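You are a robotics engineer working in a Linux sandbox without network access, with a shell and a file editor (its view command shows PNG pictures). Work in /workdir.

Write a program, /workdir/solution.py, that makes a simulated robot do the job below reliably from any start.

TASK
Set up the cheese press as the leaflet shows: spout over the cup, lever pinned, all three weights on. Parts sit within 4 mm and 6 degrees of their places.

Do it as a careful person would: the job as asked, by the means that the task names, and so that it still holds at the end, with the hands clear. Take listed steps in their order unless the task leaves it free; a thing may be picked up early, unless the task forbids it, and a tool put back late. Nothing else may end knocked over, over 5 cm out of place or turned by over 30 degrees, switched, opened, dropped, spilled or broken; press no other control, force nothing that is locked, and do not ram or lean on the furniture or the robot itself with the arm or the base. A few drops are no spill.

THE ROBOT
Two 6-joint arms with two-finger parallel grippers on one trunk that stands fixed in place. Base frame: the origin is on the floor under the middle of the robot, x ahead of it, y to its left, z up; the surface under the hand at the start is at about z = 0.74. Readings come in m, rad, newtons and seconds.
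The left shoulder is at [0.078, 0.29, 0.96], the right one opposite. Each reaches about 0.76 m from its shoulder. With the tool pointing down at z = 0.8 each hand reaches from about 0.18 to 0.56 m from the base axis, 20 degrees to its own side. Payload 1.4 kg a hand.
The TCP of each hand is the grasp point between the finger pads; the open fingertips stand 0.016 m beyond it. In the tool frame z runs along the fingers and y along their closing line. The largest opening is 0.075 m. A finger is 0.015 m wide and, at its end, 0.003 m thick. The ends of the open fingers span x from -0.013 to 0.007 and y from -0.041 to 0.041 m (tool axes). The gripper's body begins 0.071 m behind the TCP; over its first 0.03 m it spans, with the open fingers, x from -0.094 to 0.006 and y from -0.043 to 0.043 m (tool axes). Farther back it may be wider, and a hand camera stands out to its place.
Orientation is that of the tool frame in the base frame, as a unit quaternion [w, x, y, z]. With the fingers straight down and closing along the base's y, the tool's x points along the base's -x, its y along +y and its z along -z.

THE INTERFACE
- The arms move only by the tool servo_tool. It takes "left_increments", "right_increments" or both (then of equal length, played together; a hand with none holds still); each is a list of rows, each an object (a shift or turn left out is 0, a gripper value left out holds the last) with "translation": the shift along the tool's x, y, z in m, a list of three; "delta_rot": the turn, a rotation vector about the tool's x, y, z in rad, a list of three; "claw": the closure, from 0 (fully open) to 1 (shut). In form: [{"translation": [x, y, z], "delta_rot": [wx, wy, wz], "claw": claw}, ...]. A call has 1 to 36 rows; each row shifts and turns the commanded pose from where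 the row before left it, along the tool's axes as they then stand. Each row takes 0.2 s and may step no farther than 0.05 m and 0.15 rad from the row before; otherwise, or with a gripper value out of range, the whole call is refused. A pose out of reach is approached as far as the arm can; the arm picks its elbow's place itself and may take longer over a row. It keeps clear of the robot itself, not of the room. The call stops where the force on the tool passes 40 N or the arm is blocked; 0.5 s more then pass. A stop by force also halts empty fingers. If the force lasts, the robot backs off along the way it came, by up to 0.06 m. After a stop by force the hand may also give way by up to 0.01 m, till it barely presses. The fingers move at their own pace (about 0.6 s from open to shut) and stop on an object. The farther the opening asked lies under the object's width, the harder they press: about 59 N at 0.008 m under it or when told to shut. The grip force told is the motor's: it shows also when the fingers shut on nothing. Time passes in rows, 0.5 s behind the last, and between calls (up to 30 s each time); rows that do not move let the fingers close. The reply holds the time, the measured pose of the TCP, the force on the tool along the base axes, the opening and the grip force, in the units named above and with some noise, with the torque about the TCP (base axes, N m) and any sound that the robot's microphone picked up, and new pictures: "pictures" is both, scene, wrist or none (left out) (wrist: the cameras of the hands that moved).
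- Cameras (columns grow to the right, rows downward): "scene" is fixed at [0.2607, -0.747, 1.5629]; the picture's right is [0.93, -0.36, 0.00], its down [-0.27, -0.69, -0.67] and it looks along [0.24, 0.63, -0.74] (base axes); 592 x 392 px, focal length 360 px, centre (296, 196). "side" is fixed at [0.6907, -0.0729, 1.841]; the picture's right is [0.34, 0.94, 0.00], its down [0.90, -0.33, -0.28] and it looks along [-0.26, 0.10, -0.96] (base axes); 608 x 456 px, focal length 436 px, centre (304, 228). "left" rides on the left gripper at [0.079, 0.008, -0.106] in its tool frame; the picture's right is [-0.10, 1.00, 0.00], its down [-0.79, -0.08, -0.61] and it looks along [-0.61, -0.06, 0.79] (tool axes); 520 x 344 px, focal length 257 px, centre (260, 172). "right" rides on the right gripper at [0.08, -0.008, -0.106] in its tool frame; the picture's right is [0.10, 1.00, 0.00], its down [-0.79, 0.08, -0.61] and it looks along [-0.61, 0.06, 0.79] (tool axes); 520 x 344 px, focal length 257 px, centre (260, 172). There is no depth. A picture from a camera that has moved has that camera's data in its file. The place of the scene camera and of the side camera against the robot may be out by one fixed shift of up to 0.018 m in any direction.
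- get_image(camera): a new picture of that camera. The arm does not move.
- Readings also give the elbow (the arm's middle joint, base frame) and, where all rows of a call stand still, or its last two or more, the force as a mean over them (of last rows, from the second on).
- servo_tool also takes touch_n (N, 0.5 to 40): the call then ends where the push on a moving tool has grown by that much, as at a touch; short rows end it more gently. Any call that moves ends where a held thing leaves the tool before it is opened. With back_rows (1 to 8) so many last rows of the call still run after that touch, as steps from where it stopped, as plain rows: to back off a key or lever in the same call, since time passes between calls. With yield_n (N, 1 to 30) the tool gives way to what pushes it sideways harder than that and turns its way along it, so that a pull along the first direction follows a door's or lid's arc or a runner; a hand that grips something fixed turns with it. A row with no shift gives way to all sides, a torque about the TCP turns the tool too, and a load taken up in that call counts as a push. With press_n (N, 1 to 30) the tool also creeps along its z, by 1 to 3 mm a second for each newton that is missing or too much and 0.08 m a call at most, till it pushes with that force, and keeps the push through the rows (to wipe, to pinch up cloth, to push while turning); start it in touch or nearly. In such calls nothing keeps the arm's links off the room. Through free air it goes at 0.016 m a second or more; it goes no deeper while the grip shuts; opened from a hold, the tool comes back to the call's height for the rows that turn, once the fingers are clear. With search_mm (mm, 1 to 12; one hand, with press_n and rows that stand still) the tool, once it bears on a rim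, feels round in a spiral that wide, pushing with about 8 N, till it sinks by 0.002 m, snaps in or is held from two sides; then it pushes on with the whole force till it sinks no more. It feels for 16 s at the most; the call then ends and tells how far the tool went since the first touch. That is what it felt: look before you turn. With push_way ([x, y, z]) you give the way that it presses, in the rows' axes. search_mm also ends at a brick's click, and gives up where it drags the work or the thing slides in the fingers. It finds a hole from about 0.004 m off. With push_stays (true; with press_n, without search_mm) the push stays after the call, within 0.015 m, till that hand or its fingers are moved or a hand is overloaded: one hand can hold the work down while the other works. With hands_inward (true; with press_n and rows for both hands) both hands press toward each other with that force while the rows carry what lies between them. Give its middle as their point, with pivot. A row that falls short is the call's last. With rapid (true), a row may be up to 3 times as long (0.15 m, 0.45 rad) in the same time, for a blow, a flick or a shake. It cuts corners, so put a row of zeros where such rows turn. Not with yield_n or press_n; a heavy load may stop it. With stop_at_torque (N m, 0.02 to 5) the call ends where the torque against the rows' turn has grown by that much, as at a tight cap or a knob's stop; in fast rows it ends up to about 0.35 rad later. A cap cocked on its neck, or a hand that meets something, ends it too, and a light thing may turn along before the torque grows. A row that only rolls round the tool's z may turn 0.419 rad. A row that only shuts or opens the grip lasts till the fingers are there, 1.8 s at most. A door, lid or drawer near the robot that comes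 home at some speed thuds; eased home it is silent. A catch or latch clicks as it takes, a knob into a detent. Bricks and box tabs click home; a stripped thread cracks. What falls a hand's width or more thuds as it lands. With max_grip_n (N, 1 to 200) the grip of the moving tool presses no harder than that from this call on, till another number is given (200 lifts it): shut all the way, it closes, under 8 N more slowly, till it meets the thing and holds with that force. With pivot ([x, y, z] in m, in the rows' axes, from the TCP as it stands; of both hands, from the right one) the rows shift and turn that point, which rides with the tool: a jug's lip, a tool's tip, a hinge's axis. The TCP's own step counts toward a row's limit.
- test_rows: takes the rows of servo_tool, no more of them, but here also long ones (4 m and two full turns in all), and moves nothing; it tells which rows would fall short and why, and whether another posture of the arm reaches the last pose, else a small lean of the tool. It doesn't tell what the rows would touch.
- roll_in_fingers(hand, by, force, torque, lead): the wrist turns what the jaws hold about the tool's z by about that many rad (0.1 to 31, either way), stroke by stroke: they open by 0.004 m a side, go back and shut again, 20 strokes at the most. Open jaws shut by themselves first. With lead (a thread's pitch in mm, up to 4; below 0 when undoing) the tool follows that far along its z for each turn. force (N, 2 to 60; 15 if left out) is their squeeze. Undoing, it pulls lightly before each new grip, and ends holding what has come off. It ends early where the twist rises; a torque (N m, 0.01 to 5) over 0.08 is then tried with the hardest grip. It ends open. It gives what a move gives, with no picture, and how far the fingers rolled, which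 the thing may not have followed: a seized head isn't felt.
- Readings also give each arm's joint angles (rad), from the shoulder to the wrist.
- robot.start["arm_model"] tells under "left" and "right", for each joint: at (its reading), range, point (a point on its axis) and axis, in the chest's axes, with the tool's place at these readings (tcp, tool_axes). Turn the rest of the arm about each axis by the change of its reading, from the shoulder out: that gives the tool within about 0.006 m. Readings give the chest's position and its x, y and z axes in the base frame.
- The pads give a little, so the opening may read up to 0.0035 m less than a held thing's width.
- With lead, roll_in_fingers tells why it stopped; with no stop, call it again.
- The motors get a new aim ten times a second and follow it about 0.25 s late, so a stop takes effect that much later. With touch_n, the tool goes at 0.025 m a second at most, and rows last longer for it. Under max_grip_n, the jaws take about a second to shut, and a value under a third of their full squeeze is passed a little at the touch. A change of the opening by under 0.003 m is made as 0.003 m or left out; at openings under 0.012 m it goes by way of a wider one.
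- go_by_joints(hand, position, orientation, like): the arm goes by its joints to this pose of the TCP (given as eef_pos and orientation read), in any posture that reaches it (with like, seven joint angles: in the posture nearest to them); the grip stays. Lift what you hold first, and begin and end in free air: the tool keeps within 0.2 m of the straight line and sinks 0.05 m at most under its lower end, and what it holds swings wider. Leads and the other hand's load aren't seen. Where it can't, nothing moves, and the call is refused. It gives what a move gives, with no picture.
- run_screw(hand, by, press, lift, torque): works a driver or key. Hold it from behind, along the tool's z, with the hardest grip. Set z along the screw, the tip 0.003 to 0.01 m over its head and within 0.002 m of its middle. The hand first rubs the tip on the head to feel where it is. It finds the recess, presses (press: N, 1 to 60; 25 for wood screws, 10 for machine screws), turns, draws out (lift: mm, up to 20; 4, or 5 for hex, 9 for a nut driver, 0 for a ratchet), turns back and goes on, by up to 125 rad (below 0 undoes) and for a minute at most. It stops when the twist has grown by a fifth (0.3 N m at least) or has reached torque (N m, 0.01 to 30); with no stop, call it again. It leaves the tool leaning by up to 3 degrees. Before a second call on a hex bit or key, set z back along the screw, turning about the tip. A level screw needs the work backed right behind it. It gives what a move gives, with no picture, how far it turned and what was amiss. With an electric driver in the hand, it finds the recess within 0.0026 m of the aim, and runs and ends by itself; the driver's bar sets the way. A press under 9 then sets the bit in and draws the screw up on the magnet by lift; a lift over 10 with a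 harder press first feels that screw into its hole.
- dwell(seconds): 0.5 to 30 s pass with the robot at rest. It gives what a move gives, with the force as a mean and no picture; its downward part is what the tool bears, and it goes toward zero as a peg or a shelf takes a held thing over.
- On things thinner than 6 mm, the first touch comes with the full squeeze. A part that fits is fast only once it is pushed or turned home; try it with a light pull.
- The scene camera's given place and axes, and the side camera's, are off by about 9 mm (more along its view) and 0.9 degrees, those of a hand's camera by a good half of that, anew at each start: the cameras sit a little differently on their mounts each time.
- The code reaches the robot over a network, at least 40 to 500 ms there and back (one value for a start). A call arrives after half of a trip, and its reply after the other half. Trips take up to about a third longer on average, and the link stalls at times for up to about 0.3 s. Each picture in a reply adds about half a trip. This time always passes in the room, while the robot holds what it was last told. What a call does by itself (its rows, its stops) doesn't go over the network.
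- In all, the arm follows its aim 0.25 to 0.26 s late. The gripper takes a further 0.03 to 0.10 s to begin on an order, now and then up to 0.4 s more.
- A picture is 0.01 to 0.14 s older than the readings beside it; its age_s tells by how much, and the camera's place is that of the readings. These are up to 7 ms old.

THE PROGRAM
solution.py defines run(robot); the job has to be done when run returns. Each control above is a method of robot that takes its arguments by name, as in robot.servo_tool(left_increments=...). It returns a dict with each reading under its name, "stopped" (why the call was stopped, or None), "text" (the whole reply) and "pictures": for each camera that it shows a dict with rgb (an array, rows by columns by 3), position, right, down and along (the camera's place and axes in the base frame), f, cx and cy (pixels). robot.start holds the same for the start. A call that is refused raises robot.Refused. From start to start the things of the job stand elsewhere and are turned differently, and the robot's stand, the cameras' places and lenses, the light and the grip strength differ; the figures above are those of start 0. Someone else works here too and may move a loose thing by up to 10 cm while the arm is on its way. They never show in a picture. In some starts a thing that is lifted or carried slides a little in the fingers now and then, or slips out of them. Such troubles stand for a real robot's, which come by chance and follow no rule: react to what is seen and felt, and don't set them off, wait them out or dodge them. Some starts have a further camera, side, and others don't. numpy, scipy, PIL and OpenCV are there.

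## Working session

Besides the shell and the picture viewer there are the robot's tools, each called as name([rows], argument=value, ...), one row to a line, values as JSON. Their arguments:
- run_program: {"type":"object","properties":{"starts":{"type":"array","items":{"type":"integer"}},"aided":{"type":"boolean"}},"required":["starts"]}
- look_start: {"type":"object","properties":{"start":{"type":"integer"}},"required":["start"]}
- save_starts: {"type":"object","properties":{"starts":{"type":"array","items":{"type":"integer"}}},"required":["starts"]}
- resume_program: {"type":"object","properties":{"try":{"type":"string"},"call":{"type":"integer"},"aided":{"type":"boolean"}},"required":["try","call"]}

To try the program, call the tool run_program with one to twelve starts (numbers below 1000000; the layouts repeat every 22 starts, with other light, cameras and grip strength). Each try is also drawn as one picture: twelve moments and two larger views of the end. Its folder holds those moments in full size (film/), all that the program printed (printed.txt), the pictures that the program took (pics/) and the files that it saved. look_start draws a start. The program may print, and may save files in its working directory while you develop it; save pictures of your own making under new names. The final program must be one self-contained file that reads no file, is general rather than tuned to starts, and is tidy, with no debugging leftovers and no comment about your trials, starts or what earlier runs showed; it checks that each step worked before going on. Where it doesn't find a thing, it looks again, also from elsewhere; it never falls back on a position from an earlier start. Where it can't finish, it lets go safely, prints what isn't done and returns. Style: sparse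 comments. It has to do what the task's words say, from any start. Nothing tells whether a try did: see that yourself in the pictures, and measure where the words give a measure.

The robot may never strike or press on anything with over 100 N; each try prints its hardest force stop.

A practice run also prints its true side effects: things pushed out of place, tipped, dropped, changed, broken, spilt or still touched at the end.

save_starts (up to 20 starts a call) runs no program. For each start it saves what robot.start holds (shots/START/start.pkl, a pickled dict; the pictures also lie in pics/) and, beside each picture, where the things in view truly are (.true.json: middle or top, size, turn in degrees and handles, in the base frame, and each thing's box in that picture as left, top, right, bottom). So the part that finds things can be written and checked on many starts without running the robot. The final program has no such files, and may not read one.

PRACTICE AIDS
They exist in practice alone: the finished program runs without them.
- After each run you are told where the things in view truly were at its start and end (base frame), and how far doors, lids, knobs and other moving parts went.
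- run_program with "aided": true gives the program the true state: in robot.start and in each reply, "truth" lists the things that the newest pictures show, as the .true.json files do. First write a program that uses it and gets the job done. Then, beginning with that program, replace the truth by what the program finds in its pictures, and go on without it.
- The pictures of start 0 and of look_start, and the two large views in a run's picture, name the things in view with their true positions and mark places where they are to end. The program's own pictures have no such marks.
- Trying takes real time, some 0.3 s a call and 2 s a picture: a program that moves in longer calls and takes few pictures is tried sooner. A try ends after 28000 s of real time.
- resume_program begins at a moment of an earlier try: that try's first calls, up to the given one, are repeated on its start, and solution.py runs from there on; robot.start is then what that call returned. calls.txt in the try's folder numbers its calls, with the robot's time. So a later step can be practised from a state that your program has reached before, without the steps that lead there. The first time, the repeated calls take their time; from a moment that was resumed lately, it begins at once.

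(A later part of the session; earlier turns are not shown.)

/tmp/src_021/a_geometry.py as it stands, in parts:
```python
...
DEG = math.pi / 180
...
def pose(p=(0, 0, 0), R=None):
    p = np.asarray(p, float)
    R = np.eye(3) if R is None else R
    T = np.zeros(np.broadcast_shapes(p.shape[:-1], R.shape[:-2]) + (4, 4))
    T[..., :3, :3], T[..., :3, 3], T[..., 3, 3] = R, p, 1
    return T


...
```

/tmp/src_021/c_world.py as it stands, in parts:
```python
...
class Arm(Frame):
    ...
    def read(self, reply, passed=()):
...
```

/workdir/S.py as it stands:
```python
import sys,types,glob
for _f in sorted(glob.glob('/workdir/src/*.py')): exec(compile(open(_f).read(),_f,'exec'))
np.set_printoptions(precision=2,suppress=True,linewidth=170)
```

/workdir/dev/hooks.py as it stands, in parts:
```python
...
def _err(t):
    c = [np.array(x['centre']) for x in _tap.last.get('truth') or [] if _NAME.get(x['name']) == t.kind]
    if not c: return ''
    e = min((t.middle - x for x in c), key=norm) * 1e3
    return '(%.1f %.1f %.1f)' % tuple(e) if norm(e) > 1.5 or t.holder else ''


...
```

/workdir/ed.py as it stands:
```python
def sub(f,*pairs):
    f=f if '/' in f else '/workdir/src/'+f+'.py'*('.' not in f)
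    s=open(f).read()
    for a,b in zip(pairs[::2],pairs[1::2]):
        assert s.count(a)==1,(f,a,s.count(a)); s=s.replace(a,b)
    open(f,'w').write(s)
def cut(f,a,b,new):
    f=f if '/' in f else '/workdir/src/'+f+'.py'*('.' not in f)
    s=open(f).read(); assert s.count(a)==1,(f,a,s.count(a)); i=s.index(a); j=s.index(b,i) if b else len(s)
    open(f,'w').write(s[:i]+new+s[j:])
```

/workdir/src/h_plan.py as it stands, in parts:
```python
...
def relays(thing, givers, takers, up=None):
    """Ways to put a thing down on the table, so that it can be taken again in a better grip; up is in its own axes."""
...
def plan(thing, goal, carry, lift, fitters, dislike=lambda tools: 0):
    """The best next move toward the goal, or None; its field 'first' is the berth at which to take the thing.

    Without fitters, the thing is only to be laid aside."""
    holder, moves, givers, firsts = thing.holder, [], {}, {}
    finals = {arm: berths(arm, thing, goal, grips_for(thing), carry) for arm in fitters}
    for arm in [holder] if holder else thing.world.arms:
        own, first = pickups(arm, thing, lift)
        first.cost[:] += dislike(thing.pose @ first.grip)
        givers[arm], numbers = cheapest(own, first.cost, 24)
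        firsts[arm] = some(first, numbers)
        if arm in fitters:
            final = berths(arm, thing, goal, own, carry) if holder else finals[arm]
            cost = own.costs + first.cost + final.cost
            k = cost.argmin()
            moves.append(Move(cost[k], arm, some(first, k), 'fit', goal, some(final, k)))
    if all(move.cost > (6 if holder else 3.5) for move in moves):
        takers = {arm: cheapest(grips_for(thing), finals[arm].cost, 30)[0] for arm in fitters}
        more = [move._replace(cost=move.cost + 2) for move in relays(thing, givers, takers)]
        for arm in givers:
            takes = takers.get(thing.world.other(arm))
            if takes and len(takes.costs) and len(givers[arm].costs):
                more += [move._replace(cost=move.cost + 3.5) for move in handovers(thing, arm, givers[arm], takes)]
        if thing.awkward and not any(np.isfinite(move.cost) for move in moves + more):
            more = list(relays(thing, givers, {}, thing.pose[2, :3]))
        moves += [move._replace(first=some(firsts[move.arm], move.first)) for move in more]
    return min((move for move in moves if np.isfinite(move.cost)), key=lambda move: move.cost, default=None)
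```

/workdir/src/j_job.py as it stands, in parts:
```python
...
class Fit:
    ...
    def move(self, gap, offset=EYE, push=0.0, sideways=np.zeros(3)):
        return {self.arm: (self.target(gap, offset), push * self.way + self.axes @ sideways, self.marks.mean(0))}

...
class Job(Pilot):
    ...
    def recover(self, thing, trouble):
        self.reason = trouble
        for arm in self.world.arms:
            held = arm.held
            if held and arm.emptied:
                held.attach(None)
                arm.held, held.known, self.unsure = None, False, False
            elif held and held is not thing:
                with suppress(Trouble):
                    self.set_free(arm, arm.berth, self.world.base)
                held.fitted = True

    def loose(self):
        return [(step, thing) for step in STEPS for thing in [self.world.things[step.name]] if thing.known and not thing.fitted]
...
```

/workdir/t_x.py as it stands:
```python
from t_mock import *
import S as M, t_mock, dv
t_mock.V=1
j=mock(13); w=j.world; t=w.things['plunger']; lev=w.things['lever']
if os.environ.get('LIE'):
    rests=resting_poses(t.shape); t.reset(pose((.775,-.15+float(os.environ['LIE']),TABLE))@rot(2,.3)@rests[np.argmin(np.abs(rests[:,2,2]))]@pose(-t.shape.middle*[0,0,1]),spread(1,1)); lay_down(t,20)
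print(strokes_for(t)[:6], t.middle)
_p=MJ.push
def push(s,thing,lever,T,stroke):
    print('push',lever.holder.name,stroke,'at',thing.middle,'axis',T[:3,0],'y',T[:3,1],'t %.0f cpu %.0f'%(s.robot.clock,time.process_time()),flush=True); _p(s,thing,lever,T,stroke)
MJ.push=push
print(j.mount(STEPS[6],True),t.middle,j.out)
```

```bash
cd /workdir && sed -n 316,332p src/j_job.py && cat src/i_pilot.py
```

```text
        A = adjoint(berth.held)
        slack_y = 1.5 if berth.width < 6 * MM else 0.4
        self.world.assume(thing, arm, arm.tool @ inv(berth.held), A @ spread((8, slack_y, 8), (3 * slack_y, 20, 3 * slack_y)) @ A.T)
        arm.held, arm.gripped, arm.berth, thing.fitted = thing, arm.width, berth, False

    def let_go(self, arm, berth, T):
        """Opens the fingers and draws them back from a thing at the pose T."""
        self.grip(arm, berth.opening, max_grip_n=200)
        self.glide(arm, pose(T[:3, :3] @ berth.way * STANDOFF) @ arm.tool)

    def watch_load(self, arm, *others, free=True):
        """Tells whether the held thing is seen; if it hangs free, it may have slipped far."""
        thing = arm.held
        if arm.emptied:
            raise Trouble('it has slipped out')
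        seen = thing in self.look(arm, thing, self.world.base, *others)
        return free and thing.share < GOOD_SHARE and regain(self.views[-1], thing) or seen


# ------------------------------------------------------- moving and looking

MOST_LEAD = np.r_[[0.016] * 3, [0.06] * 3]


def apart(A, B):
    """Shift and turn from A to B, along the room's axes."""
    return np.r_[B[:3, 3] - A[:3, 3], twist_of(B @ inv(A))[3:]]


def led(T, lead):
    return pose(T[..., :3, 3] + lead[..., :3], nudge(lead)[..., :3, :3] @ T[..., :3, :3])


def within_limits(arm, poses):
    return chain(arm.side, np.clip(joints_for(arm.side, np.array(poses)), LOW + 0.02, HIGH - 0.02))[6]


def viewpoints(arm, points, near, far, n=5000):
    """Postures in which the camera has one of the points in the free part of its picture."""
    random = arm.world.random
    H = heading(*random.uniform((-120, 0, -110), (120, 105, 110), (n, 3)).T)
    spots = unit(np.c_[random.uniform((-0.5, -0.45), (0.5, -0.12), (n, 2)), np.ones(n)]) * random.uniform(near, far, (n, 1))
    spots = (H[:, :3, :3] @ apply(arm.camera.local, spots)[..., None])[..., 0]
    Q = arm.solve(pose(random.choice(points, n) - spots) @ H)
    return Q[(slack(Q) > 0.2) & (np.abs(Q[:, 4] - HALF) < 1.0)]


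class Pilot:
    def __init__(self, robot):
        self.robot, self.world = robot, World(robot.start)
        self.views = []

    def servo(self, paths, opening=None, **options):
        """Plays the commanded poses of one arm or both, and comes to rest."""
        paths, rows = {arm: np.concatenate([[arm.command], within_limits(arm, poses)]) for arm, poses in paths.items()}, {}
        for arm, poses in paths.items():
            rows[arm] = [{'translation': t[:3].tolist(), 'delta_rot': t[3:].tolist()}
                         for t in twist_of(inv(poses[:-1]) @ poses[1:])] + [{}]
            if opening is not None:
                rows[arm][0]['claw'] = float(np.clip(1 - opening / WIDEST, 0, 1))
        for part in np.array_split(np.arange(len(poses)), 1 + (len(poses) - 1) // 36):
            try:
                reply = self.robot.servo_tool(**{arm.name + '_increments': [rows[arm][i] for i in part] for arm in rows}, **options)
            except self.robot.Refused as refusal:
                raise Trouble(refusal)
            fault = reply['stopped'] or any('reach' in key for key in reply) and 'out of reach'
            for arm in self.world.arms:
                arm.width = reply[arm.name + '_width']
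            for arm, poses in paths.items():
                arm.read(reply, joints_for(arm.side, poses[part]))
                arm.command = poses[min(part[-1] + 1, len(poses) - 1)]
                if fault:
                    arm.command, arm.lead, arm.drag = arm.reading, np.zeros(6), np.zeros(6)
            if fault:
                raise Trouble(fault)

    def grip(self, arm, opening, **options):
        self.servo({arm: [arm.command]}, opening, **options)

    def travel(self, arm, goal, opening=None, make_way=True):
        """Goes by a free way to a posture."""
        width, other = arm.width if opening is None else opening, self.world.other(arm)
        if slack(goal) <= 0:
            raise Trouble('out of reach')
        stops = route(arm, goal, width)
        if stops is None and make_way and not other.held and not other.parked:
            self.travel(other, other.home, WIDEST, False)
            stops = route(arm, goal, width)
        if stops is None:
            raise Trouble('no free way')
        Q = np.concatenate([np.linspace(a, b, 30, endpoint=False) for a, b in zip([arm.q] + stops, stops)] + [[goal]])
        T = chain(arm.side, Q)[6]
        tips = apply(T @ arm.held.local, arm.held.shape.skin[:4]) if arm.held else T[:, None, :3, 3]
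        effort = np.maximum.reduce([norm(np.diff(T[:, :3, 3], axis=0), axis=1) / 0.032,
                                    norm(np.diff(tips, axis=0), axis=2).max(1) / 0.04,
                                    turn_of(inv(T[:-1]) @ T[1:]) / 0.11, np.abs(np.diff(Q, axis=0)).max(1) / 0.12])
        done = np.r_[0, np.cumsum(effort)]
        effort = effort * (1 + np.exp(-done[:-1]) + 1.5 * np.exp(done[1:] - done[-1])) * (1.25 if arm.held else 1)
        done = np.r_[0, np.cumsum(effort + 1e-9)]
        times = np.linspace(0, done[-1], 2 + int(done[-1]))[1:]
        Q = np.stack([np.interp(times, done, column) for column in Q.T], 1)
        fading = np.outer(np.exp(-times / 4), apart(arm.aim(arm.q), arm.command))
        try:
            self.servo({arm: led(arm.aim(Q), fading)}, opening)
        except Trouble:
            arm.barred.append(Q[min(norm(Q - arm.q, axis=1).argmin() + 2, len(Q) - 1)])
            raise
        arm.barred = []
        arm.lead = np.clip(0.7 * apart(arm.aim(arm.q), arm.command), -MOST_LEAD / 2, MOST_LEAD / 2)

    def park(self, arm):
        other = self.world.other(arm)
        if not arm.held and not arm.parked:
            try:
                self.travel(arm, arm.home, WIDEST)
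            except Trouble:
                if other.held:
                    self.travel(other, other.home)
                self.travel(arm, arm.home, WIDEST)

    def shove(self, moves, step=0.004):
        """Moves tools straight through true poses, at each of which they push with a force at a point of theirs."""
        paths = {arm: [arm.command] for arm in moves[0]}
        for move in moves:
            aims = {arm: led(arm.aim(arm.solve(T), *push), arm.lead) for arm, (T, *push) in move.items()}
            change = norm(np.reshape([apart(paths[arm][-1], aims[arm]) for arm in aims], (-1, 2, 3)), axis=2)
            for arm, aim in aims.items():
                paths[arm] += list(between(paths[arm][-1], aim, 1 + int((change / (step, 0.06)).max())))
        self.servo({arm: poses[1:] for arm, poses in paths.items()})

    def glide(self, arm, T, learn=0.7, step=0.014):
        """Moves the tool straight toward a true pose, and learns by how much the command has to lead."""
        self.shove([{arm: (T,)}], step)
        arm.lead = np.clip(arm.lead + learn * (apart(arm.aim(arm.q), arm.command) - arm.lead), -MOST_LEAD, MOST_LEAD)

    def bring(self, arm, T, within, marks=np.zeros((1, 3)), most=4, weights=np.ones((3, 3)) * np.eye(3)):
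        """Glides until the marks, given in the tool's frame, are near enough to where the pose T has them."""
        lead = arm.lead
        for _ in range(most):
            miss = norm((apply(arm.tool, marks) - apply(T, marks)) @ weights, axis=1).max()
            if miss < within and turn_of(inv(T) @ arm.tool) < 1.2 * DEG:
                return
            self.glide(arm, T)
        if norm(arm.tool[:3, 3] - T[:3, 3]) > 0.012:
            arm.lead = lead
            self.glide(arm, arm.tool, 0)
            raise Trouble('the hand is held up')

    def snap(self, arm):
        view = View(self.world, arm, self.robot.get_image(camera=arm.name)['pictures'][arm.name])
        self.views = self.views[-11:] + [view]
        return view

    def follow(self, view, thing, closely):
        """Tracks a thing in a picture, allowing for some slip if it isn't just where it was."""
        if thing.holder:
            thing.loosen(spread((0.3, 0.05, 0.3), (0.1, 0.4, 0.1)), thing.holder.tool)
            slip = finger_slip(thing)
        else:
            turn, lift = min(12, 0.6 / thing.shape.radius), 0.1 if thing is self.world.base else 1
            slip = about_middle(thing.shape, thing.pose, spread((7, 7, 1.5 * lift), (lift, lift, turn)))
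            slip *= 0.06 if thing.fitted else 1
        return track(view, thing, slip, 0.78 if closely else 0.35)

    def look(self, arm, *wanted):
        """Takes a picture and brings the known things up to date; gives those that were seen."""
        view, seen = self.snap(arm), []
        eye = view.pose[:3, 3]
        things = sorted(self.world.known(), key=lambda t: norm(t.middle - eye) / t.shape.radius ** 0.5)
        for thing in things:
            if thing in wanted or len(seen) < 6 and norm(thing.middle - eye) < 0.55:
                state = self.follow(view, thing, thing in wanted)
                if thing.kind == 'pan' and thing.fitted and thing.share:
                    follow_spout(view, thing)
                seen += [thing] * bool(state)
                if state and thing.kind == 'lever':
                    thing.votes = min(thing.votes + holes_agree(view, thing), 40)
                gone = state is False and (thing in wanted or len(view.shows(thing.middle[None], [])))
                if gone and not thing.holder and not thing.fitted:
                    self.mislay(thing)
        view.pose = arm.camera.pose
        return seen

    def mislay(self, thing):
        thing.known = False

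    def view_from(self, arm, Q, rate, keep_off=None, most=70):
        """Goes to the free posture among Q that has the best rating; tells whether there was one."""
        Q = Q[:600]
        Q = Q[Room(arm).clearance(Q, WIDEST) > 0.024]
        if keep_off is not None and len(Q):
            Q = Q[gaps_between(body_beads(arm.frames(Q), WIDEST), GIRTH, *keep_off) > 0.026]
        Q = Q[:most]
        rates = np.array([rate(Eye(self.world, arm, T, WIDEST), q) for T, q in zip(arm.frames(Q)[6], Q)])
        rates = rates * np.exp(-0.08 * norm((Q - arm.q) * PACE, axis=1))
        for i in np.argsort(-rates)[:3]:
            if rates[i] > 0:
                with suppress(Trouble):
                    self.travel(arm, Q[i], WIDEST, False)
                    return True
        return False

    def face(self, arm, things, keep_off=None):
        """Goes to where the camera has a good view of some things; tells whether it could."""
        def rate(eye, _):
            return sum(min(eye.sight(t.shape, t.pose, eye.screens(t), 40).weight.sum(), 300) ** 0.5 for t in things)

        return self.view_from(arm, viewpoints(arm, [t.middle for t in things], 0.2, 0.34), rate, keep_off, 30)

    def overhead(self, arm, points, near, far):
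        """Viewpoints at which the hand stays above anything that may stand on the table."""
        Q = viewpoints(arm, points, near, far, 9000)
        T = arm.frames(Q)[6]
        return Q[(lowest(arm, Q) > CRUISE + 0.01) & (T[:, 0, 3] < 0.62) & (T[:, 2, 2] < -0.6)]

    def calibrate(self, arm):
        """Learns the arm's errors from the base of the press, seen in unlike postures."""
        base, used = self.world.base, []

        def rate(eye, q):
            novelty = min([1.3] + [norm((q - p) * (0.7, 1, 1, 1, 1.3, 1)) for p in used])
            return min(eye.sight(base.shape, base.pose, eye.screens(base), 60).weight.sum(), 700) * novelty

        for x, y, yaw, pitch in ((0.4, 0.08, 25, 16), (0.42, 0.02, 30, 28), (0.34, 0.14, 15, 20), (0.44, 0.2, 45, 28)) * 2:
            if not base.known:
                self.travel(arm, joints_for(arm.side, pose((x, -arm.side * y, 1.03)) @ heading(arm.side * yaw, pitch)), WIDEST)
            elif not self.view_from(arm, self.overhead(arm, [base.middle - 0.05 * UP], 0.28, 0.42), rate):
                continue
            view = self.snap(arm)
            if not (base.known and track(view, base, least=0.6)):
                base.known = False
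                if not (find([view], base, roughly=True) and track(view, base)):
                    continue
                used = used[:2]
            used.append(arm.q)
            if len(used) == 5:
                break
        if len(used) < 3:
            raise Trouble('the base of the press was not found')

    def scan(self, arm, cells, wanted):
        """Takes the picture that shows most of the places which are still wanted."""
        def shown(eye):
            index = eye.shows(cells, eye.screens())
            return index, np.minimum(0.38 / norm(cells[index] - eye.pose[:3, 3], axis=1), 1.1) ** 3

        def rate(eye, _):
            index, sharpness = shown(eye)
            return np.minimum(wanted[index], 1) @ sharpness

        points = cells[(wanted > 0.5 * wanted.max()) & (arm.side * cells[:, 1] < 0.15)]
        if not len(points) or not self.view_from(arm, self.overhead(arm, points, 0.28, 0.45), rate):
            return False
        self.look(arm)
        index, sharpness = shown(self.views[-1])
        wanted[index] *= np.exp(-0.9 * sharpness)
        return True

    def survey(self):
        world = self.world
        cells = grid(np.arange(0.19, 0.82, 0.04), np.arange(-0.56, 0.57, 0.04), [TABLE + 0.012])
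        wanted, views = np.ones(len(cells)), []
        for arm in world.arms:
            find_mount(View(world, arm, self.robot.start['pictures'][arm.name]))
        self.park(world.left)
        for arm in world.arms[::-1]:
            self.calibrate(arm)
            views.append(self.views[-1])
            for _ in range(5):
                if not world.base.known:
                    self.calibrate(arm)
                if self.scan(arm, cells, wanted):
                    views.append(self.views[-1])
            self.park(arm)
        world.top = Top(views)
        things = list(world.things.values())
        for thing in things * 2:
            if not thing.known:
                find(views, thing)
        for thing in things:
            if not thing.known:
                with suppress(Trouble):
                    self.seek(thing, earlier=views)

    def seek(self, thing, near=None, earlier=()):
        """Looks for a thing, first near where it was and then everywhere, until it is found."""
        world, views = self.world, list(earlier)
        cells = grid(np.arange(0.17, 0.86, 0.035), np.arange(-0.6, 0.61, 0.035), [TABLE + 0.012])
        cells = cells[world.top.beyond(cells) < 0]
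        wanted = 0.1 + (0 * cells[:, 0] if near is None else np.exp(-(norm(cells[:, :2] - near[:2], axis=1) / 0.13) ** 2))
        if near is None and earlier:
            wanted += Clues(views, thing).hints(cells)
        for count in range(10):
            free = [arm for arm in world.arms if not arm.held]
            arm = max(free, key=lambda arm: wanted ** 2 @ np.exp(-3 * arm.side * cells[:, 1]))
            self.park(world.other(arm))
            if self.scan(arm, cells, wanted):
                views = views[-5:] + self.views[-1:]
                for other in world.things.values():
                    if other is world.base and not other.known:
                        other.known = regain(views[-1], other)
                    if not other.known:
                        find(views if views[1:] else self.views[-2:], other, near if count < 3 and other is thing else None)
            if thing.known:
                return
        raise Trouble('it is not to be found')
```

```bash
cd /workdir && cat src/f_search.py && cat dev/hooks.py && cat build.py
```

```text
# ----------------------------------------------------------- finding things

LIKENESS = np.array([
    # green pale red brass black white blue dark hidden
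    [1, 0, 0, 0, 0, 0, 0, 0, 0],
    [-2.5, 1, -0.1, 0.3, -0.4, 0.2, -0.4, 0.2, 0],
    [-2.5, 0.15, 1, 0, -0.3, -0.4, -0.4, 0.8, 0],
    [-1.2, 0.1, 0, 1.3, -0.3, -0.2, -0.4, 0.2, 0],
    [-2.5, -0.3, -0.4, -0.4, 1, 0, 0, -0.1, 0],
    [-2.5, 0.5, -0.4, -0.2, 0.1, 1, -0.4, -0.2, 0],
    [-2.0, 0.6, -0.4, -0.4, 0.3, 0.7, 1.8, -0.1, 0],
    [-2.5, 0.2, 0.7, -0.1, 0.2, -0.4, -0.4, 1, 0],
    [1, 1, 1, 1, 1, 1, 1, 1, 0],
    [-0.8, 0.2, -0.4, -0.2, 0.5, 1.4, -0.4, -0.2, 0]], np.float32)
LOOKALIKES = {'lever': [shift(z=10) @ rot(2, a) @ rot(0, b) @ shift(z=-10) for a, b in grid((0, math.pi), (0, HALF))],
              'post': [shift(z=z) @ rot(0, a) @ rot(2, b) for z, a in ((0, 0), (182, math.pi)) for b in (0, HALF)],
              'plunger': [EYE, rot(2, HALF)], 'rack': [EYE, rot(2, math.pi)]}


class Top:
    """The outline of as much of the table as has been seen."""

    def __init__(self, views, earlier=None):
        P = [earlier.corners] if earlier else [[(0.35, 0), (0.4, 0), (0.35, 0.05)]]
        for view in views:
            ground = view.ground(4 * np.argwhere(view.green()[::4, ::4]))
            P.append(ground[norm(ground - view.pose[:2, 3], axis=1) < 0.9])
        P = np.concatenate(P)
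        outline = cv2.convexHull(P[P[:, 0] > 0.12].astype(np.float32))
        hull = ConvexHull(cv2.approxPolyDP(outline, 0.003, True)[:, 0])
        self.corners, self.sides = hull.points[hull.vertices], hull.equations

    def beyond(self, P):
        return (P[..., :2] @ self.sides[:, :2].T + self.sides[:, 2]).max(-1)


@functools.lru_cache(None)
def resting_poses(shape):
    """The ways in which a shape can lie on a flat top."""
    if shape is SHAPES['pin']:
        return shape.upright @ rot(1, np.arange(6) * 60 * DEG)
    points = shape.edges[:, 0]
    hull, poses = ConvexHull(points), []
    for corners, (*normal, offset) in zip(points[hull.simplices], hull.equations):
        shares = np.linalg.lstsq((corners - shape.centre).T, normal, rcond=None)[0]
        if shares.min() > -1e-6 and all(T[2, :3] @ normal > -0.99 for T in poses):
            poses.append(pose(-offset * UP, Rotation.align_vectors([-UP], [normal])[0].as_matrix()))
    return np.array(poses)


class Clues:
    """The colours in some pictures that neither the robot nor the known things account for."""

    def __init__(self, views, thing):
        self.views, self.thing, self.shape, self.random = views, thing, thing.shape, thing.world.random
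        self.tints, self.rays, self.top = sorted(set(thing.shape.tints)), [], Top(views, thing.world.top)
        self.leaflet = thing.world.things['leaflet']
        main = np.bincount(thing.shape.tints).argmax()
        self.maps = [self.paint(view, thing, main) for view in views]
        self.rays = np.concatenate(self.rays)

    def paint(self, view, thing, main):
        def cover(solid, T):
            C = apply(inv(view.pose) @ T, solid.rows[:, 0])
            uv, mask = view.pixels(C[C[:, 2] > 0.02]) / 2, np.zeros_like(labels)
            if len(uv) > 2:
                cv2.fillConvexPoly(mask, cv2.convexHull(uv.round().astype(np.int32)), 1)
            return cv2.dilate(mask, None) > 0

        plain, screens = view.labels()[::2, ::2], view.screens(thing)
        labels, pixels = plain.copy(), np.argwhere(np.isin(plain, (PALE, RED, DARK, BLACK)))
        labels[tuple(pixels[self.top.beyond(view.ground(2 * pixels)) > -0.004].T)] = HIDDEN
        if thing.kind == 'post' and self.leaflet.known:
            screens = [screen for screen in screens if screen[0] is not self.leaflet.shape]
            paper = cover(self.leaflet.shape.solids[0], self.leaflet.pose)
            labels[paper] = np.where(plain == WHITE, GREEN, plain)[paper]
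        for shape, T, _ in screens:
            for solid in shape.solids:
                alike = (LIKENESS[solid.tint] > 0.1) | (shape in (FINGER, SHELF))
                labels[cover(solid, T) & alike[labels]] = HIDDEN
        C = apply(inv(view.pose), view.beads)
        for (u, v), r in zip(view.pixels(C[C[:, 2] > 0.05]) / 2, (view.f * RADII / C[:, 2])[C[:, 2] > 0.05]):
            cv2.circle(labels, (int(u), int(v)), int(0.6 * r), HIDDEN, -1)
        D = view.rays(2 * np.argwhere(LIKENESS[main][labels] > 0.75))
        self.rays.append(np.stack(np.broadcast_arrays(view.pose[:3, 3], D), 1)[D[:, 2] < -0.1])
        maps = cv2.GaussianBlur(LIKENESS[[GREEN, HIDDEN] + self.tints].T[labels], (0, 0), 0.7)
        return np.pad(maps, ((1, 1), (1, 1), (0, 0)))

    def hints(self, cells):
        """How much of the thing's colour is seen at each place, from 0 to 1."""
        eye, D = np.moveaxis(self.rays[::1 + len(self.rays) // 3000], 1, 0)
        spots = eye + D * (TABLE + 0.015 - eye[:, 2:]) / D[:, 2:]
        counts = np.sqrt((cdist(cells, spots) < 0.03).sum(1))
        return counts / (counts.max() + 1)

    def merit(self, T, n=40, m=40, skin=None):
        """How well the colours fit each of the poses, at n points inside and m around."""
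        P = apply(T, np.r_[self.shape.skin[:n] if skin is None else skin, self.shape.halo[:m]]).astype(np.float32)
        layer = 2 + np.searchsorted(self.tints, self.shape.tints[:n])
        total, seen, free = 0, 1.0, P[:, n:, 2] < TABLE
        for view, maps in zip(self.views, self.maps):
            C = apply(inv(view.pose).astype(np.float32), P)
            u, v = np.moveaxis(np.clip(view.pixels(C) / 2 + 1.5, 0, view.size // 2 + 1).astype(int), -1, 0)
            total = total + maps[v[:, :n], u[:, :n], layer].mean(1)
            seen = seen + maps[v[:, :n], u[:, :n], 1].mean(1)
            free = np.maximum(free, maps[v[:, n:], u[:, n:], 0])
        sunk = (np.minimum(P[:, :n, 2] - TABLE, clearances(self.thing, P[:, :n, None], 0)) < -2 * MM).mean(1)
        sunk += 0.3 * (self.top.beyond(P[:, :8]) > 0.02).mean(1)
        return total / seen * (1 + 1 / len(self.views)) + 0.6 * free.mean(1) - 3 * sunk

    def varied(self, T, merit, toll):
        """Orders poses by merit, less a toll for each better one at the same place."""
        cell = np.round(apply(T, self.shape.middle[None])[:, 0, :2] / 0.05) @ [100, 1]
        order = np.lexsort((-merit, cell))
        rank = np.arange(len(T)) - np.searchsorted(cell[order], cell[order])
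        return order[np.argsort(toll * rank - merit[order])]

    def possible(self, T, near):
        middle = apply(T, self.shape.middle[None])[:, 0]
        possible = (self.top.beyond(middle) < 0) & (near is None or norm(middle - near, axis=1) < 0.25)
        if self.leaflet.known:
            x, y, _ = apply(inv(self.leaflet.pose), middle).T
            possible &= ((y < -0.01) | (np.abs(x) > 0.21)) & (middle[:, 0] < 0.8)
        return possible

    def guesses(self, attitudes, height, free, near):
        """Poses that fit the colours; free, from 0 to 1, is how far they may stray from the attitudes and the height."""
        n, random = 50000, self.random
        if not len(self.rays):
            return []
        T = rot(2, random.uniform(0, 2 * math.pi, n)) @ attitudes[random.integers(len(attitudes), size=n)]
        if free:
            T = nudge(np.c_[np.zeros((n, 3)), random.normal(0, 0.7 * free, (n, 3)) * random.random((n, 1)) ** 2]) @ T
            T[:, 2, 3] += height + 0.06 * free * random.random(n) ** 1.5 - apply(T, self.shape.skin[:20])[..., 2].min(1)
        T[:, 2, 3] += TABLE
        point = apply(T, self.shape.skin[random.integers(len(self.shape.skin), size=n), None])[:, 0]
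        eye, D = np.moveaxis(self.rays[random.integers(len(self.rays), size=n)], 1, 0)
        T[:, :3, 3] += eye + D * ((point[:, 2] - eye[:, 2]) / D[:, 2])[:, None] - point
        T = T[self.possible(T, near)]
        T = T[self.varied(T, random.random(len(T)), 0.005)[:16000 if self.shape.radius > 0.06 or free else 4000]]
        if not len(T):
            return []
        T = T[self.varied(T, self.merit(T, 7, 1), 0.01)[:1500]]
        merit = self.merit(T, 25, 15)
        axes = np.array([1, 1, free] + [1.2 / self.shape.radius * a for a in (free, free, 1)])
        wide = max(10, self.shape.radius / MM / 5)
        for size in np.geomspace(wide, 1.3, 11 if free else 7):
            keep = 60 if size > 9 else 30 if size > 4 else 12
            T = T[self.varied(T, merit, 0.06)[:keep]]
            twists = random.standard_normal((500 // keep, len(T), 6)) * axes * size * MM
            twists[0] = 0
            about = pose(apply(T, self.shape.middle[None])[:, 0])
            T = about @ nudge(twists.reshape(-1, 6)).reshape(-1, len(T), 4, 4) @ inv(about) @ T
            merit = (self.merit(T.reshape(-1, 4, 4)) + self.possible(T.reshape(-1, 4, 4), near) - 1).reshape(T.shape[:2])
            T, merit = T[merit.argmax(0), np.arange(T.shape[1])], merit.max(0)
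        if self.shape is SHAPES['pan']:
            turned = T[:, None] @ rot(2, np.arange(0, 360, 6) * DEG)
            spout = grid((-6, 0, 6), (-70, -80, -88, -96), (7,)) * MM
            T = turned[np.arange(len(T)), self.merit(turned.reshape(-1, 4, 4), 12, 1, spout).reshape(len(T), -1).argmax(1)]
            merit = self.merit(T)
        best = []
        for i in np.argsort(-merit):
            marks = apply(T[i], self.shape.skin[:30])
            if all(np.abs(self.shape.distance(apply(inv(B), marks))).max() > 6 * MM for B in best):
                best.append(T[i])
        return best[:3]


def fit(views, thing, T, cov, most=200):
    """Lays a thing's edges onto those in several pictures; gives the pose and the share of edges found."""
    for doubt in (cov, cov / 4):
        sights = [v.sight(thing.shape, T, v.screens(thing), most) for v in views]
        sights = [s for s in sorted(sights, key=lambda s: -s.weight.sum())[:4] if s.weight.sum() > 25]
        if not sights:
            return T, 0.0
        views, doubt = [s.eye for s in sights], about_middle(thing.shape, T, doubt)
        z = align(sights, doubt, anneal(sights, doubt, thing.world.random, 1500))[0]
        T = T @ nudge(z)
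    slip = about_middle(thing.shape, T, spread(1.3, 0.4))
    shares = [align([s], slip, z, z)[3] for s in sights]
    return T, np.average(shares, weights=[s.weight.sum() ** 0.5 for s in sights])


def fit_roughly(view, thing, T):
    """The same for each quarter turn, with a camera that may be askew by some degrees."""
    ray = np.r_[unit(apply(T, thing.shape.middle) - view.pose[:3, 3]), 0, 0, 0]
    cov = spread(12, 4) + np.outer(ray, ray) * 0.02 ** 2
    fits = [fit([view], thing, turned, cov) for turned in T @ rot(2, np.arange(4) * HALF)]
    fits.append(fit([view], thing, max(fits, key=lambda f: f[1])[0], cov))
    return max(fits, key=lambda f: f[1])


def clearances(thing, P, far=0.035):
    """The room between each row of points and the other known things."""
    gaps = [gaps_to(t.shape, t.pose, P, 0, far) for t in thing.world.known() if t is not thing]
    return np.minimum.reduce(gaps + [np.full(P.shape[:-2], far)])


def settled(shape, T):
    """The nearest pose in which a shape rests on the table, how far it sinks to get there and how far it tips."""
    rests = resting_poses(shape)
    rest, at = rests[np.argmax(rests[:, 2, :3] @ T[2, :3])], apply(T, shape.centre)
    sink, lean = at[2] - TABLE - apply(rest, shape.centre)[2], np.cross(T[:3, :3] @ rest[2, :3], UP)
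    return pose(at - sink * UP) @ nudge(np.r_[0, 0, 0, lean]) @ pose(-at) @ T, abs(sink), norm(lean)


Find = namedtuple('Find', 'merit share pose')


def find(views, thing, near=None, roughly=False):
    """Looks for a thing in pictures, anywhere on the table; tells whether it was found."""
    shape, clues, found = thing.shape, Clues(views, thing), []
    rests, turn = resting_poses(shape), min(10, 0.35 / shape.radius)
    over = pose(shape.middle) @ rot(1 if thing.kind == 'pan' else 0, math.pi) @ pose(-shape.middle)

    def judge(T, cov, most=200):
        T, share = fit_roughly(views[0], thing, T) if roughly else fit(views, thing, T, cov, most)
        if free and clearances(thing, apply(T, shape.probes)) > 6 * MM:
            T, share = fit(views, thing, settled(shape, T)[0], spread((6, 6, 0.7), (0.3, 0.3, turn)), most)
        toppled = T[2, 2] < 0.5 and thing.kind in ('cup', 'pan', 'mold', 'follower')
        return Find(share + 0.5 * clues.merit(T[None], 150, 150)[0] - 0.04 * min(stage, 2) - 0.1 * toppled, share, T)

    def best(finds):
        return max(finds, key=lambda f: f.merit, default=Find(0, 0, EYE))

    fallen = [(rests, 0, 0), (rests, 0.017, 0.12), (rests, 0, 1), (rests, 0, 1)]
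    for stage, (attitudes, height, free) in enumerate([(shape.upright[None], 0, 0)] + fallen * (thing.kind in MASS)):
        cov = spread(4, turn) if free else spread((4, 4, 0.7), (0.3, 0.3, turn))
        found.append(best(judge(T, cov) for T in clues.guesses(attitudes, height, free, near)))
        if thing.kind in LOOKALIKES and found[-1].merit > 0.3:
            found[-1] = best(judge(found[-1].pose @ S, cov * (1.5 if free else 0.15), 700) for S in LOOKALIKES[thing.kind])
        if found[-1].pose[2, 2] < -0.9:
            found.append(judge(found[-1].pose @ over, cov))
        if best(found).merit > (1.25 if thing.kind == 'spindle' else 1.0):
            break
    merit, share, T = best(found)
    thing.debug = [(round(float(f[0]), 2), round(float(f[1]), 2)) for f in found]
    if merit < max(0.88, 1.38 - share) or share < (0.7 if roughly else 0.4):
        return False
    if thing.kind in ('bar', 'lever', 'weight') and T[2, 2] < -0.2:
        T = T @ over
    if roughly:
        camera = views[0].arm.camera
        thing.reset(inv(camera.pose) @ T, about_middle(shape, T, spread(3, 0.7)), camera)
        thing.attach(None)
    else:
        thing.reset(T, about_middle(shape, T, spread(2, min(3, 0.12 / shape.radius))))
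    thing.known, thing.fitted, thing.share, thing.votes = True, False, share, 0.0
    lay_down(thing, 12 if roughly else 1)
    return True


def lay_down(thing, leeway=1):
    """Takes in that a thing rests on the table, where it nearly seems to."""
    T, sink, lean = settled(thing.shape, thing.pose)
    if sink < 3 * MM * leeway and lean < min(0.06, 3 * MM / thing.shape.radius) * leeway:
        A = adjoint(inv(thing.pose) @ pose(apply(thing.pose, thing.shape.centre)))
        thing.world.assume(thing, None, T, A @ spread((500, 500, 0.3), (0.1, 0.1, 90)) @ A.T)
import re, resource, pickle as _pickle, time as _time, traceback as _tb, os as _os
cv2.setNumThreads(1)
np.set_printoptions(precision=1, suppress=True, linewidth=200)
RESUME = UPTO = None
LIMIT, PATCH = 1500, ''
_NAME = {'cheese press base': 'base', 'guide post': 'post', 'cross bar': 'bar', 'plunger': 'plunger', 'press lever': 'lever', 'pivot pin': 'pin', 'weight spindle': 'spindle', 'iron weight': 'weight', 'follower': 'follower', 'whey cup': 'cup', 'curd mold': 'mold', 'drip pan': 'pan'}
_tap = None


def say(*a):
    if _tap and a[0] is not None: print('%4d %6.1f' % (_tap.n, _tap.clock), *a, file=_tap.text, flush=True)


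class Tap:
    def __init__(s, robot):
        global _tap
        s.robot, s.start, s.Refused, s.n, s.clock, s.last = robot, robot.start, robot.Refused, 0, 0, robot.start
        s.f, s.text, _tap = open('log.pkl', 'wb'), open('log.txt', 'w'), s
        s.keep('start', {}, robot.start)

    def keep(s, *rec):
        _pickle.dump((s.n, *rec), s.f); s.f.flush()

    def __getattr__(s, name):
        def call(**k):
            if s.clock > LIMIT: raise SystemExit
            r = getattr(s.robot, name)(**k)
            s.n += 1; s.clock = r.get('clock', s.clock); s.last = {**s.last, **r}
            s.keep(name, k, {**r, 'pictures': {c: {**p, 'rgb': cv2.imencode('.jpg', p['rgb'], [1, 97, cv2.IMWRITE_JPEG_SAMPLING_FACTOR, cv2.IMWRITE_JPEG_SAMPLING_FACTOR_444])[1]} for c, p in r.get('pictures', {}).items()}})
            extra = {x: v for x, v in r.items() if v and not x.startswith(('left_', 'right_', 'chest')) and x not in ('clock', 'text', 'pictures', 'truth') and 'allow a turn' not in x and not x.startswith('stop') or x == 'stopped' and v}
            if extra: say('   !!', name, extra)
            return r
        return call


def _wrap(owner, name, before=None, after=None):
    f = owner[name] if isinstance(owner, dict) else getattr(owner, name)
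    def g(*a, **k):
        if before: say(before(*a, **k))
        t0 = _time.process_time()
        r = f(*a, **k)
        if after: say(after(r, *a, **k), '[%.1fs]' % (_time.process_time() - t0) if _time.process_time() - t0 > 1.5 else '')
        return r
    owner.__setitem__(name, g) if isinstance(owner, dict) else setattr(owner, name, g)


def _err(t):
    c = [np.array(x['centre']) for x in _tap.last.get('truth') or [] if _NAME.get(x['name']) == t.kind]
    if not c: return ''
    e = min((t.middle - x for x in c), key=norm) * 1e3
    return '(%.1f %.1f %.1f)' % tuple(e) if norm(e) > 1.5 or t.holder else ''


def _looked(seen, job, arm, *wanted):
    w = job.world
    _tap.keep('look', arm.name, dict(cam=arm.camera.pose, tools=[a.tool for a in w.arms], beads=[body_beads(a.links, a.width) for a in w.arms], things={t.name: t.pose for t in w.known()}))
    return '    look %s ' % arm.name[0] + ' '.join('%s%s%.0f%s' % (t.name[:3], ':' if t in seen else '?', 100 * (getattr(t, 'share', 0) or 0), _err(t)) for t in w.things.values() if t in seen or t in wanted)


def _glid(r, job, arm, T, *a, **k):
    f = _tap.last[arm.name + '_contact_force']
    return '      glide %s off %s lead %s F %s' % (arm.name[0], apart(T, arm.tool) * 1e3, arm.lead[:3] * 1e3, np.array(f))


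def _at(arm, T): return '%s (%.3f %.3f %.3f) pitch %.0f' % (arm.name, *T[:3, 3], math.acos(-T[2, 2]) / DEG)


_g = globals()
_wrap(Pilot, 'look', after=_looked)
_wrap(Pilot, 'glide', after=_glid)
_wrap(Pilot, 'travel', after=lambda r, j, arm, *a: '    travel ' + _at(arm, arm.tool))
_wrap(Pilot, 'grip', after=lambda r, j, arm, o, **k: '    grip %s %.1f -> %.1f mm %.0f N' % (arm.name, o * 1e3, arm.width * 1e3, _tap.last[arm.name + '_finger_force']))
_wrap(Pilot, 'mislay', lambda j, t: '  MISLAID ' + t.name)
_wrap(Pilot, 'seek', lambda j, t, *a, **k: '  SEEK ' + t.name)
_wrap(_g, 'regain', after=lambda r, v, t: '  REGAIN %s %s' % (t.name, r))
_wrap(Job, 'inspect', lambda j: 'STEP inspect')
_wrap(Pilot, 'calibrate', after=lambda r, j, a: '  calibrated %s dq %s t %s base %s' % (a.name, a.errors[:6] / DEG, a.errors[11:14] * 1e3, _err(j.world.base)))
_wrap(_g, 'find', after=lambda r, v, t, *a, **k: '  find %s %s %s tilt %.0f %s %s' % (t.name, r, t.middle * 1e3, math.acos(min(1, t.pose[2, 2])) / DEG, _err(t) if r else '', ' '.join('%.2f/%.2f' % d for d in sorted(t.debug)[::-1][:3])))
_wrap(_g, 'plan', after=lambda m, t, *a, **k: '  plan %s: %s cost %.1f %s' % (t.name, m.kind, m.cost, _at(m.arm, t.pose @ m.first.grip)) if m else '  plan None')
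_wrap(Job, 'recover', lambda j, t, e: '  TROUBLE %s: %s' % (t.name, e))
_wrap(Job, 'misfit', after=lambda r, j, t, s: '  misfit %s %.1f mm %.1f %.1f deg' % (t.name, r[0] * 1e3, r[1] / DEG, r[2] / DEG) if r[0] < .03 else None)
_wrap(Job, 'look_over', lambda j, t, *a: '  LOOK_OVER ' + t[0].name)
_wrap(PinFit, 'thread', lambda f: '  THREAD', lambda r, f: '  threaded %s %s' % (r, _fitlog(f)))
def _fitlog(f): return 'gap %.1f off %s F %s' % (f.gap * 1e3, apart(f.target(f.gap), f.arm.tool) * 1e3, np.array(_tap.last[f.arm.name + '_contact_force']))
_wrap(Pilot, 'shove', after=lambda r, j, m, *a: '      shove F %s' % [np.array(_tap.last[x.name + '_contact_force']) for x in m[0]] if len(next(iter(m[-1].values()))) > 1 and next(iter(m[-1].values()))[1].any() else None)
_wrap(Fit, 'press', after=lambda r, f, *a: '      press %s %s' % (a, _fitlog(f)))
for _n in ('slide', 'tip_in', 'enter'): _wrap(Fit, _n, after=lambda r, f, *a, _n=_n: '    %s %s %s' % (_n, r, _fitlog(f)))
_wrap(Fit, 'run', lambda f: '  FIT %s %s' % (f.thing.name, f.arm.name))
_wrap(Fit, 'withdraw', lambda f: '  WITHDRAW %s gap %.1f' % (f.thing.name, f.gap * 1e3))
for _n in ('take', 'put_down', 'hand_over'): _wrap(Job, _n, lambda j, a, t, *x, _n=_n: '  %s %s %s' % (_n.upper(), t.name, a.name))


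class _P(_pickle.Pickler):
    def persistent_id(s, o):
        if isinstance(o, type) and _g.get(o.__name__) is o and o.__module__ == Job.__module__: return 'c' + o.__name__
        if isinstance(o, Shape): return 's' + next(k for k, v in SHAPES.items() if v is o)
        if isinstance(o, (Tap, View)): return 'r'


class _U(_pickle.Unpickler):
    def persistent_load(s, i): return _g[i[1:]] if i[0] == 'c' else SHAPES[i[1:]] if i[0] == 's' else None


_mount = Job.mount


def _mount_saved(job, step, *a, **k):
    if UPTO and not a and STEPS.index(step) >= UPTO: raise SystemExit
    with open('ck_%d_%.2f.pkl' % (_tap.n, _tap.clock), 'wb') as f: _P(f).dump((_tap.n, job))
    say('STEP', step.name + '(aside)' * bool(a))
    r = _mount(job, step, *a, **k)
    say('DONE' if r else 'FAILED', step.name)
    return r


Job.mount, _run, _clear, _Job = _mount_saved, run, Job.clear_the_way, Job


def run(robot):
    tap = Tap(robot)
    try:
        if robot.start['clock'] > 0:
            import glob
            found = [p for p in glob.glob('/workdir/runs/*_start%s/ck_*_*.pkl' % re.search(r'start(\d+)', _os.getcwd()).group(1)) if abs(float(p[:-4].split('_')[-1]) - robot.start['clock']) < 0.9]
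            tap.n, job = min((_U(open(p, 'rb')).load() for p in ([RESUME] if RESUME else found)), key=lambda c: sum(norm(a.q - np.delete(robot.start[a.name + '_joint angles'], 2)) for a in c[1].world.arms))
            say('resume', robot.start['clock'], [norm(a.q - np.delete(robot.start[a.name + '_joint angles'], 2)) for a in job.world.arms])
            tap.clock = robot.start['clock']; exec(PATCH)
            job.robot, job.views = tap, []
            for a in job.world.arms: a.__dict__.setdefault('drag', np.zeros(6)); a.__dict__.setdefault('barred', [])
            Job.survey, Job.__new__, Job.__init__ = (lambda j: None), (lambda c, r: job), (lambda j, r: None)
            type(job).clear_the_way = _clear if not job.world.things['cup'].fitted else lambda j: None
            _run(tap)
        else:
            _run(tap)
    except SystemExit:
        pass
    except Exception:
        say(_tb.format_exc()); print(_tb.format_exc()[-600:])
    say('END cpu %.0f mem %d' % (_time.process_time(), resource.getrusage(0).ru_maxrss / 1e3))
Thing.awkward = False
Thing.votes = 0
_wrap(Job, 'check_load', after=lambda r, j, a: '  CHECKED %.2f' % a.held.share if a.held.share < .6 or j.views[-1].arm is not a else None)
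def _fs(view, pan, _f=follow_spout):
    T = pan.local; _f(view, pan)
    if pan.local is not T: say('  SPOUT turned %.0f' % (twist_of(inv(T) @ pan.local)[5] / DEG))
follow_spout = _fs
"""build.py [final | NAME]: concatenates src/*.py (+ dev/hooks.py + dev/NAME.py) into solution.py"""
import sys,glob
def source(): return ''.join(open(f).read() for f in sorted(glob.glob('/workdir/src/*.py')))
if __name__=='__main__':
    s=source()
    if sys.argv[1]!='final':
        s+='\n\n'+open('/workdir/dev/hooks.py').read()
        for n in sys.argv[1:]:
            if '=' in n: s+='\n'+n+'\n'
            elif n!='dev': s+='\n\n'+open(f'/workdir/dev/{n}.py').read()
    compile(s,'solution.py','exec')
    open('/workdir/solution.py','w').write(s.rstrip()+'\n')
    print(len(s.splitlines()),'lines')
```

```bash
cd /workdir && cp -r src /tmp/src_022pre && python - <<'E'
from ed import *
sub('h_plan', """        if thing.awkward and not any(np.isfinite(move.cost) for move in moves + more):
            more = list(relays(thing, givers, {}, thing.pose[2, :3]))
""", """        for up in (thing.pose[2, :3], *(Y, -Y, X, -X) * bool(holder)):
            if thing.awkward and not any(np.isfinite(move.cost) for move in moves + more):
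                more = list(relays(thing, givers, {}, up))
""")
sub('j_job', """                held.fitted = True

    def loose""", """                held.fitted = thing.kind == 'pin'

    def loose""")
sub('f_search', """    thing.debug = [(round(float(f[0]), 2), round(float(f[1]), 2)) for f in found]
""", "")
sub('i_pilot', "weights=np.ones((3, 3)) * np.eye(3)", "weights=np.eye(3)")
s=open('dev/hooks.py').read()
s=s.replace("""'  find %s %s %s tilt %.0f %s %s' % (t.name, r, t.middle * 1e3, math.acos(min(1, t.pose[2, 2])) / DEG, _err(t) if r else '', ' '.join('%.2f/%.2f' % d for d in sorted(t.debug)[::-1][:3])))""","""'  find %s %s %s tilt %.0f %s %.2f' % (t.name, r, t.middle * 1e3, math.acos(min(1, t.pose[2, 2])) / DEG, _err(t) if r else '', getattr(t, 'share', 0) or 0))""")
open('dev/hooks.py','w').write(s)
E
grep -n "debug" *.py dev/*.py src/*.py | head; export OMP_NUM_THREADS=1 OPENBLAS_NUM_THREADS=1; LIE=0 timeout 500 python t_x.py 2>&1 | tail
```

```text
solution.py:1320:    thing.debug = [(round(float(f[0]), 2), round(float(f[1]), 2)) for f in found]
solution.py:2765:_wrap(_g, 'find', after=lambda r, v, t, *a, **k: '  find %s %s %s tilt %.0f %s %s' % (t.name, r, t.middle * 1e3, math.acos(min(1, t.pose[2, 2])) / DEG, _err(t) if r else '', ' '.join('%.2f/%.2f' % d for d in sorted(t.debug)[::-1][:3])))
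t_dbg.py:11:    print(find(V,t),t.debug,t.pose[:3,3]);t.known=True
t_find.py:12:        if not ok or e>2.2 or max(t.debug)[0]<1.1 or len(t.debug)>3: print(f'{k:9}',ok,'%.1fs'%(time.time()-t0),'err %.1f'%e,'tilt %.0f'%(np.arccos(t.pose[2,2])/DEG),' '.join('%.2f/%.2f'%d for d in t.debug))
t_rough.py:25:        print(d,n,v.arm.name[0],ok,ok2,'%.2f'%(b.share or 0),sorted(b.debug)[::-1][:3],(b.pose[:3,3]-T[0][:3,3])*1e3 if T else '', '%.1f'%(time.process_time()-t0))
t_survey.py:27:        if not t.known: out.append('%s NOT FOUND %s' % (t.name, sorted(t.debug)[::-1][:2])); continue
t_survey.py:31:        if e > 6 or abs(tilt - x['tilt']) > 3 and t.kind != 'pin' or max(t.debug)[0] < 1: out.append('%s err %.0f tilt %.0f/%d %s' % (t.name, e, tilt, x['tilt'], max(t.debug)))
t_sv2.py:4:    if job: print('     ', ' '.join('%s %.2f/%.2f' % (t.name[:3], *max(t.debug)) for t in job.world.things.values() if t.known and t.kind not in ('base', 'leaflet', 'weight', 'lever', 'bar', 'rack', 'mold')), flush=True)
[[-0.11 -0.07  0.  ]
 [-0.07 -0.04  0.  ]
 [-0.03 -0.02  0.  ]] [ 0.78 -0.15  0.75]
push right [-0.11 -0.07  0.  ] at [ 0.78 -0.15  0.75] axis [ 0.31  0.04 -0.95] y [0.94 0.13 0.31] t 87 cpu 28
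push right [-0.04 -0.02  0.  ] at [ 0.74 -0.17  0.75] axis [ 0.31  0.02 -0.95] y [0.95 0.05 0.31] t 106 cpu 32
True [ 0.26 -0.28  0.78] ['ASIDE plunger', 'take lev r 0', 'down lev r 14', 'take lev l 43', 'take lev r 64', 'SEEK plunger', 'SEEK plunger', 'ASIDE lever', 'TROUBLE lever: no way to grip it @advance', 'TROUBLE lever: no way to grip it @advance', 'TROUBLE lever: no way to grip it @advance', 'TROUBLE lever: no way to grip it @advance', 'TROUBLE lever: no way to grip it @advance', 'TROUBLE lever: no way to grip it @advance', 'TROUBLE lever: no way to grip it @advance', 'TROUBLE lever: no way to grip it @advance', 'TROUBLE lever: no way to grip it @advance', 'TROUBLE lever: no way to grip it @advance', 'TROUBLE plunger: no way to grip it @advance', 'SEEK plunger', 'take plu r 123', 'down plu r 139']
```

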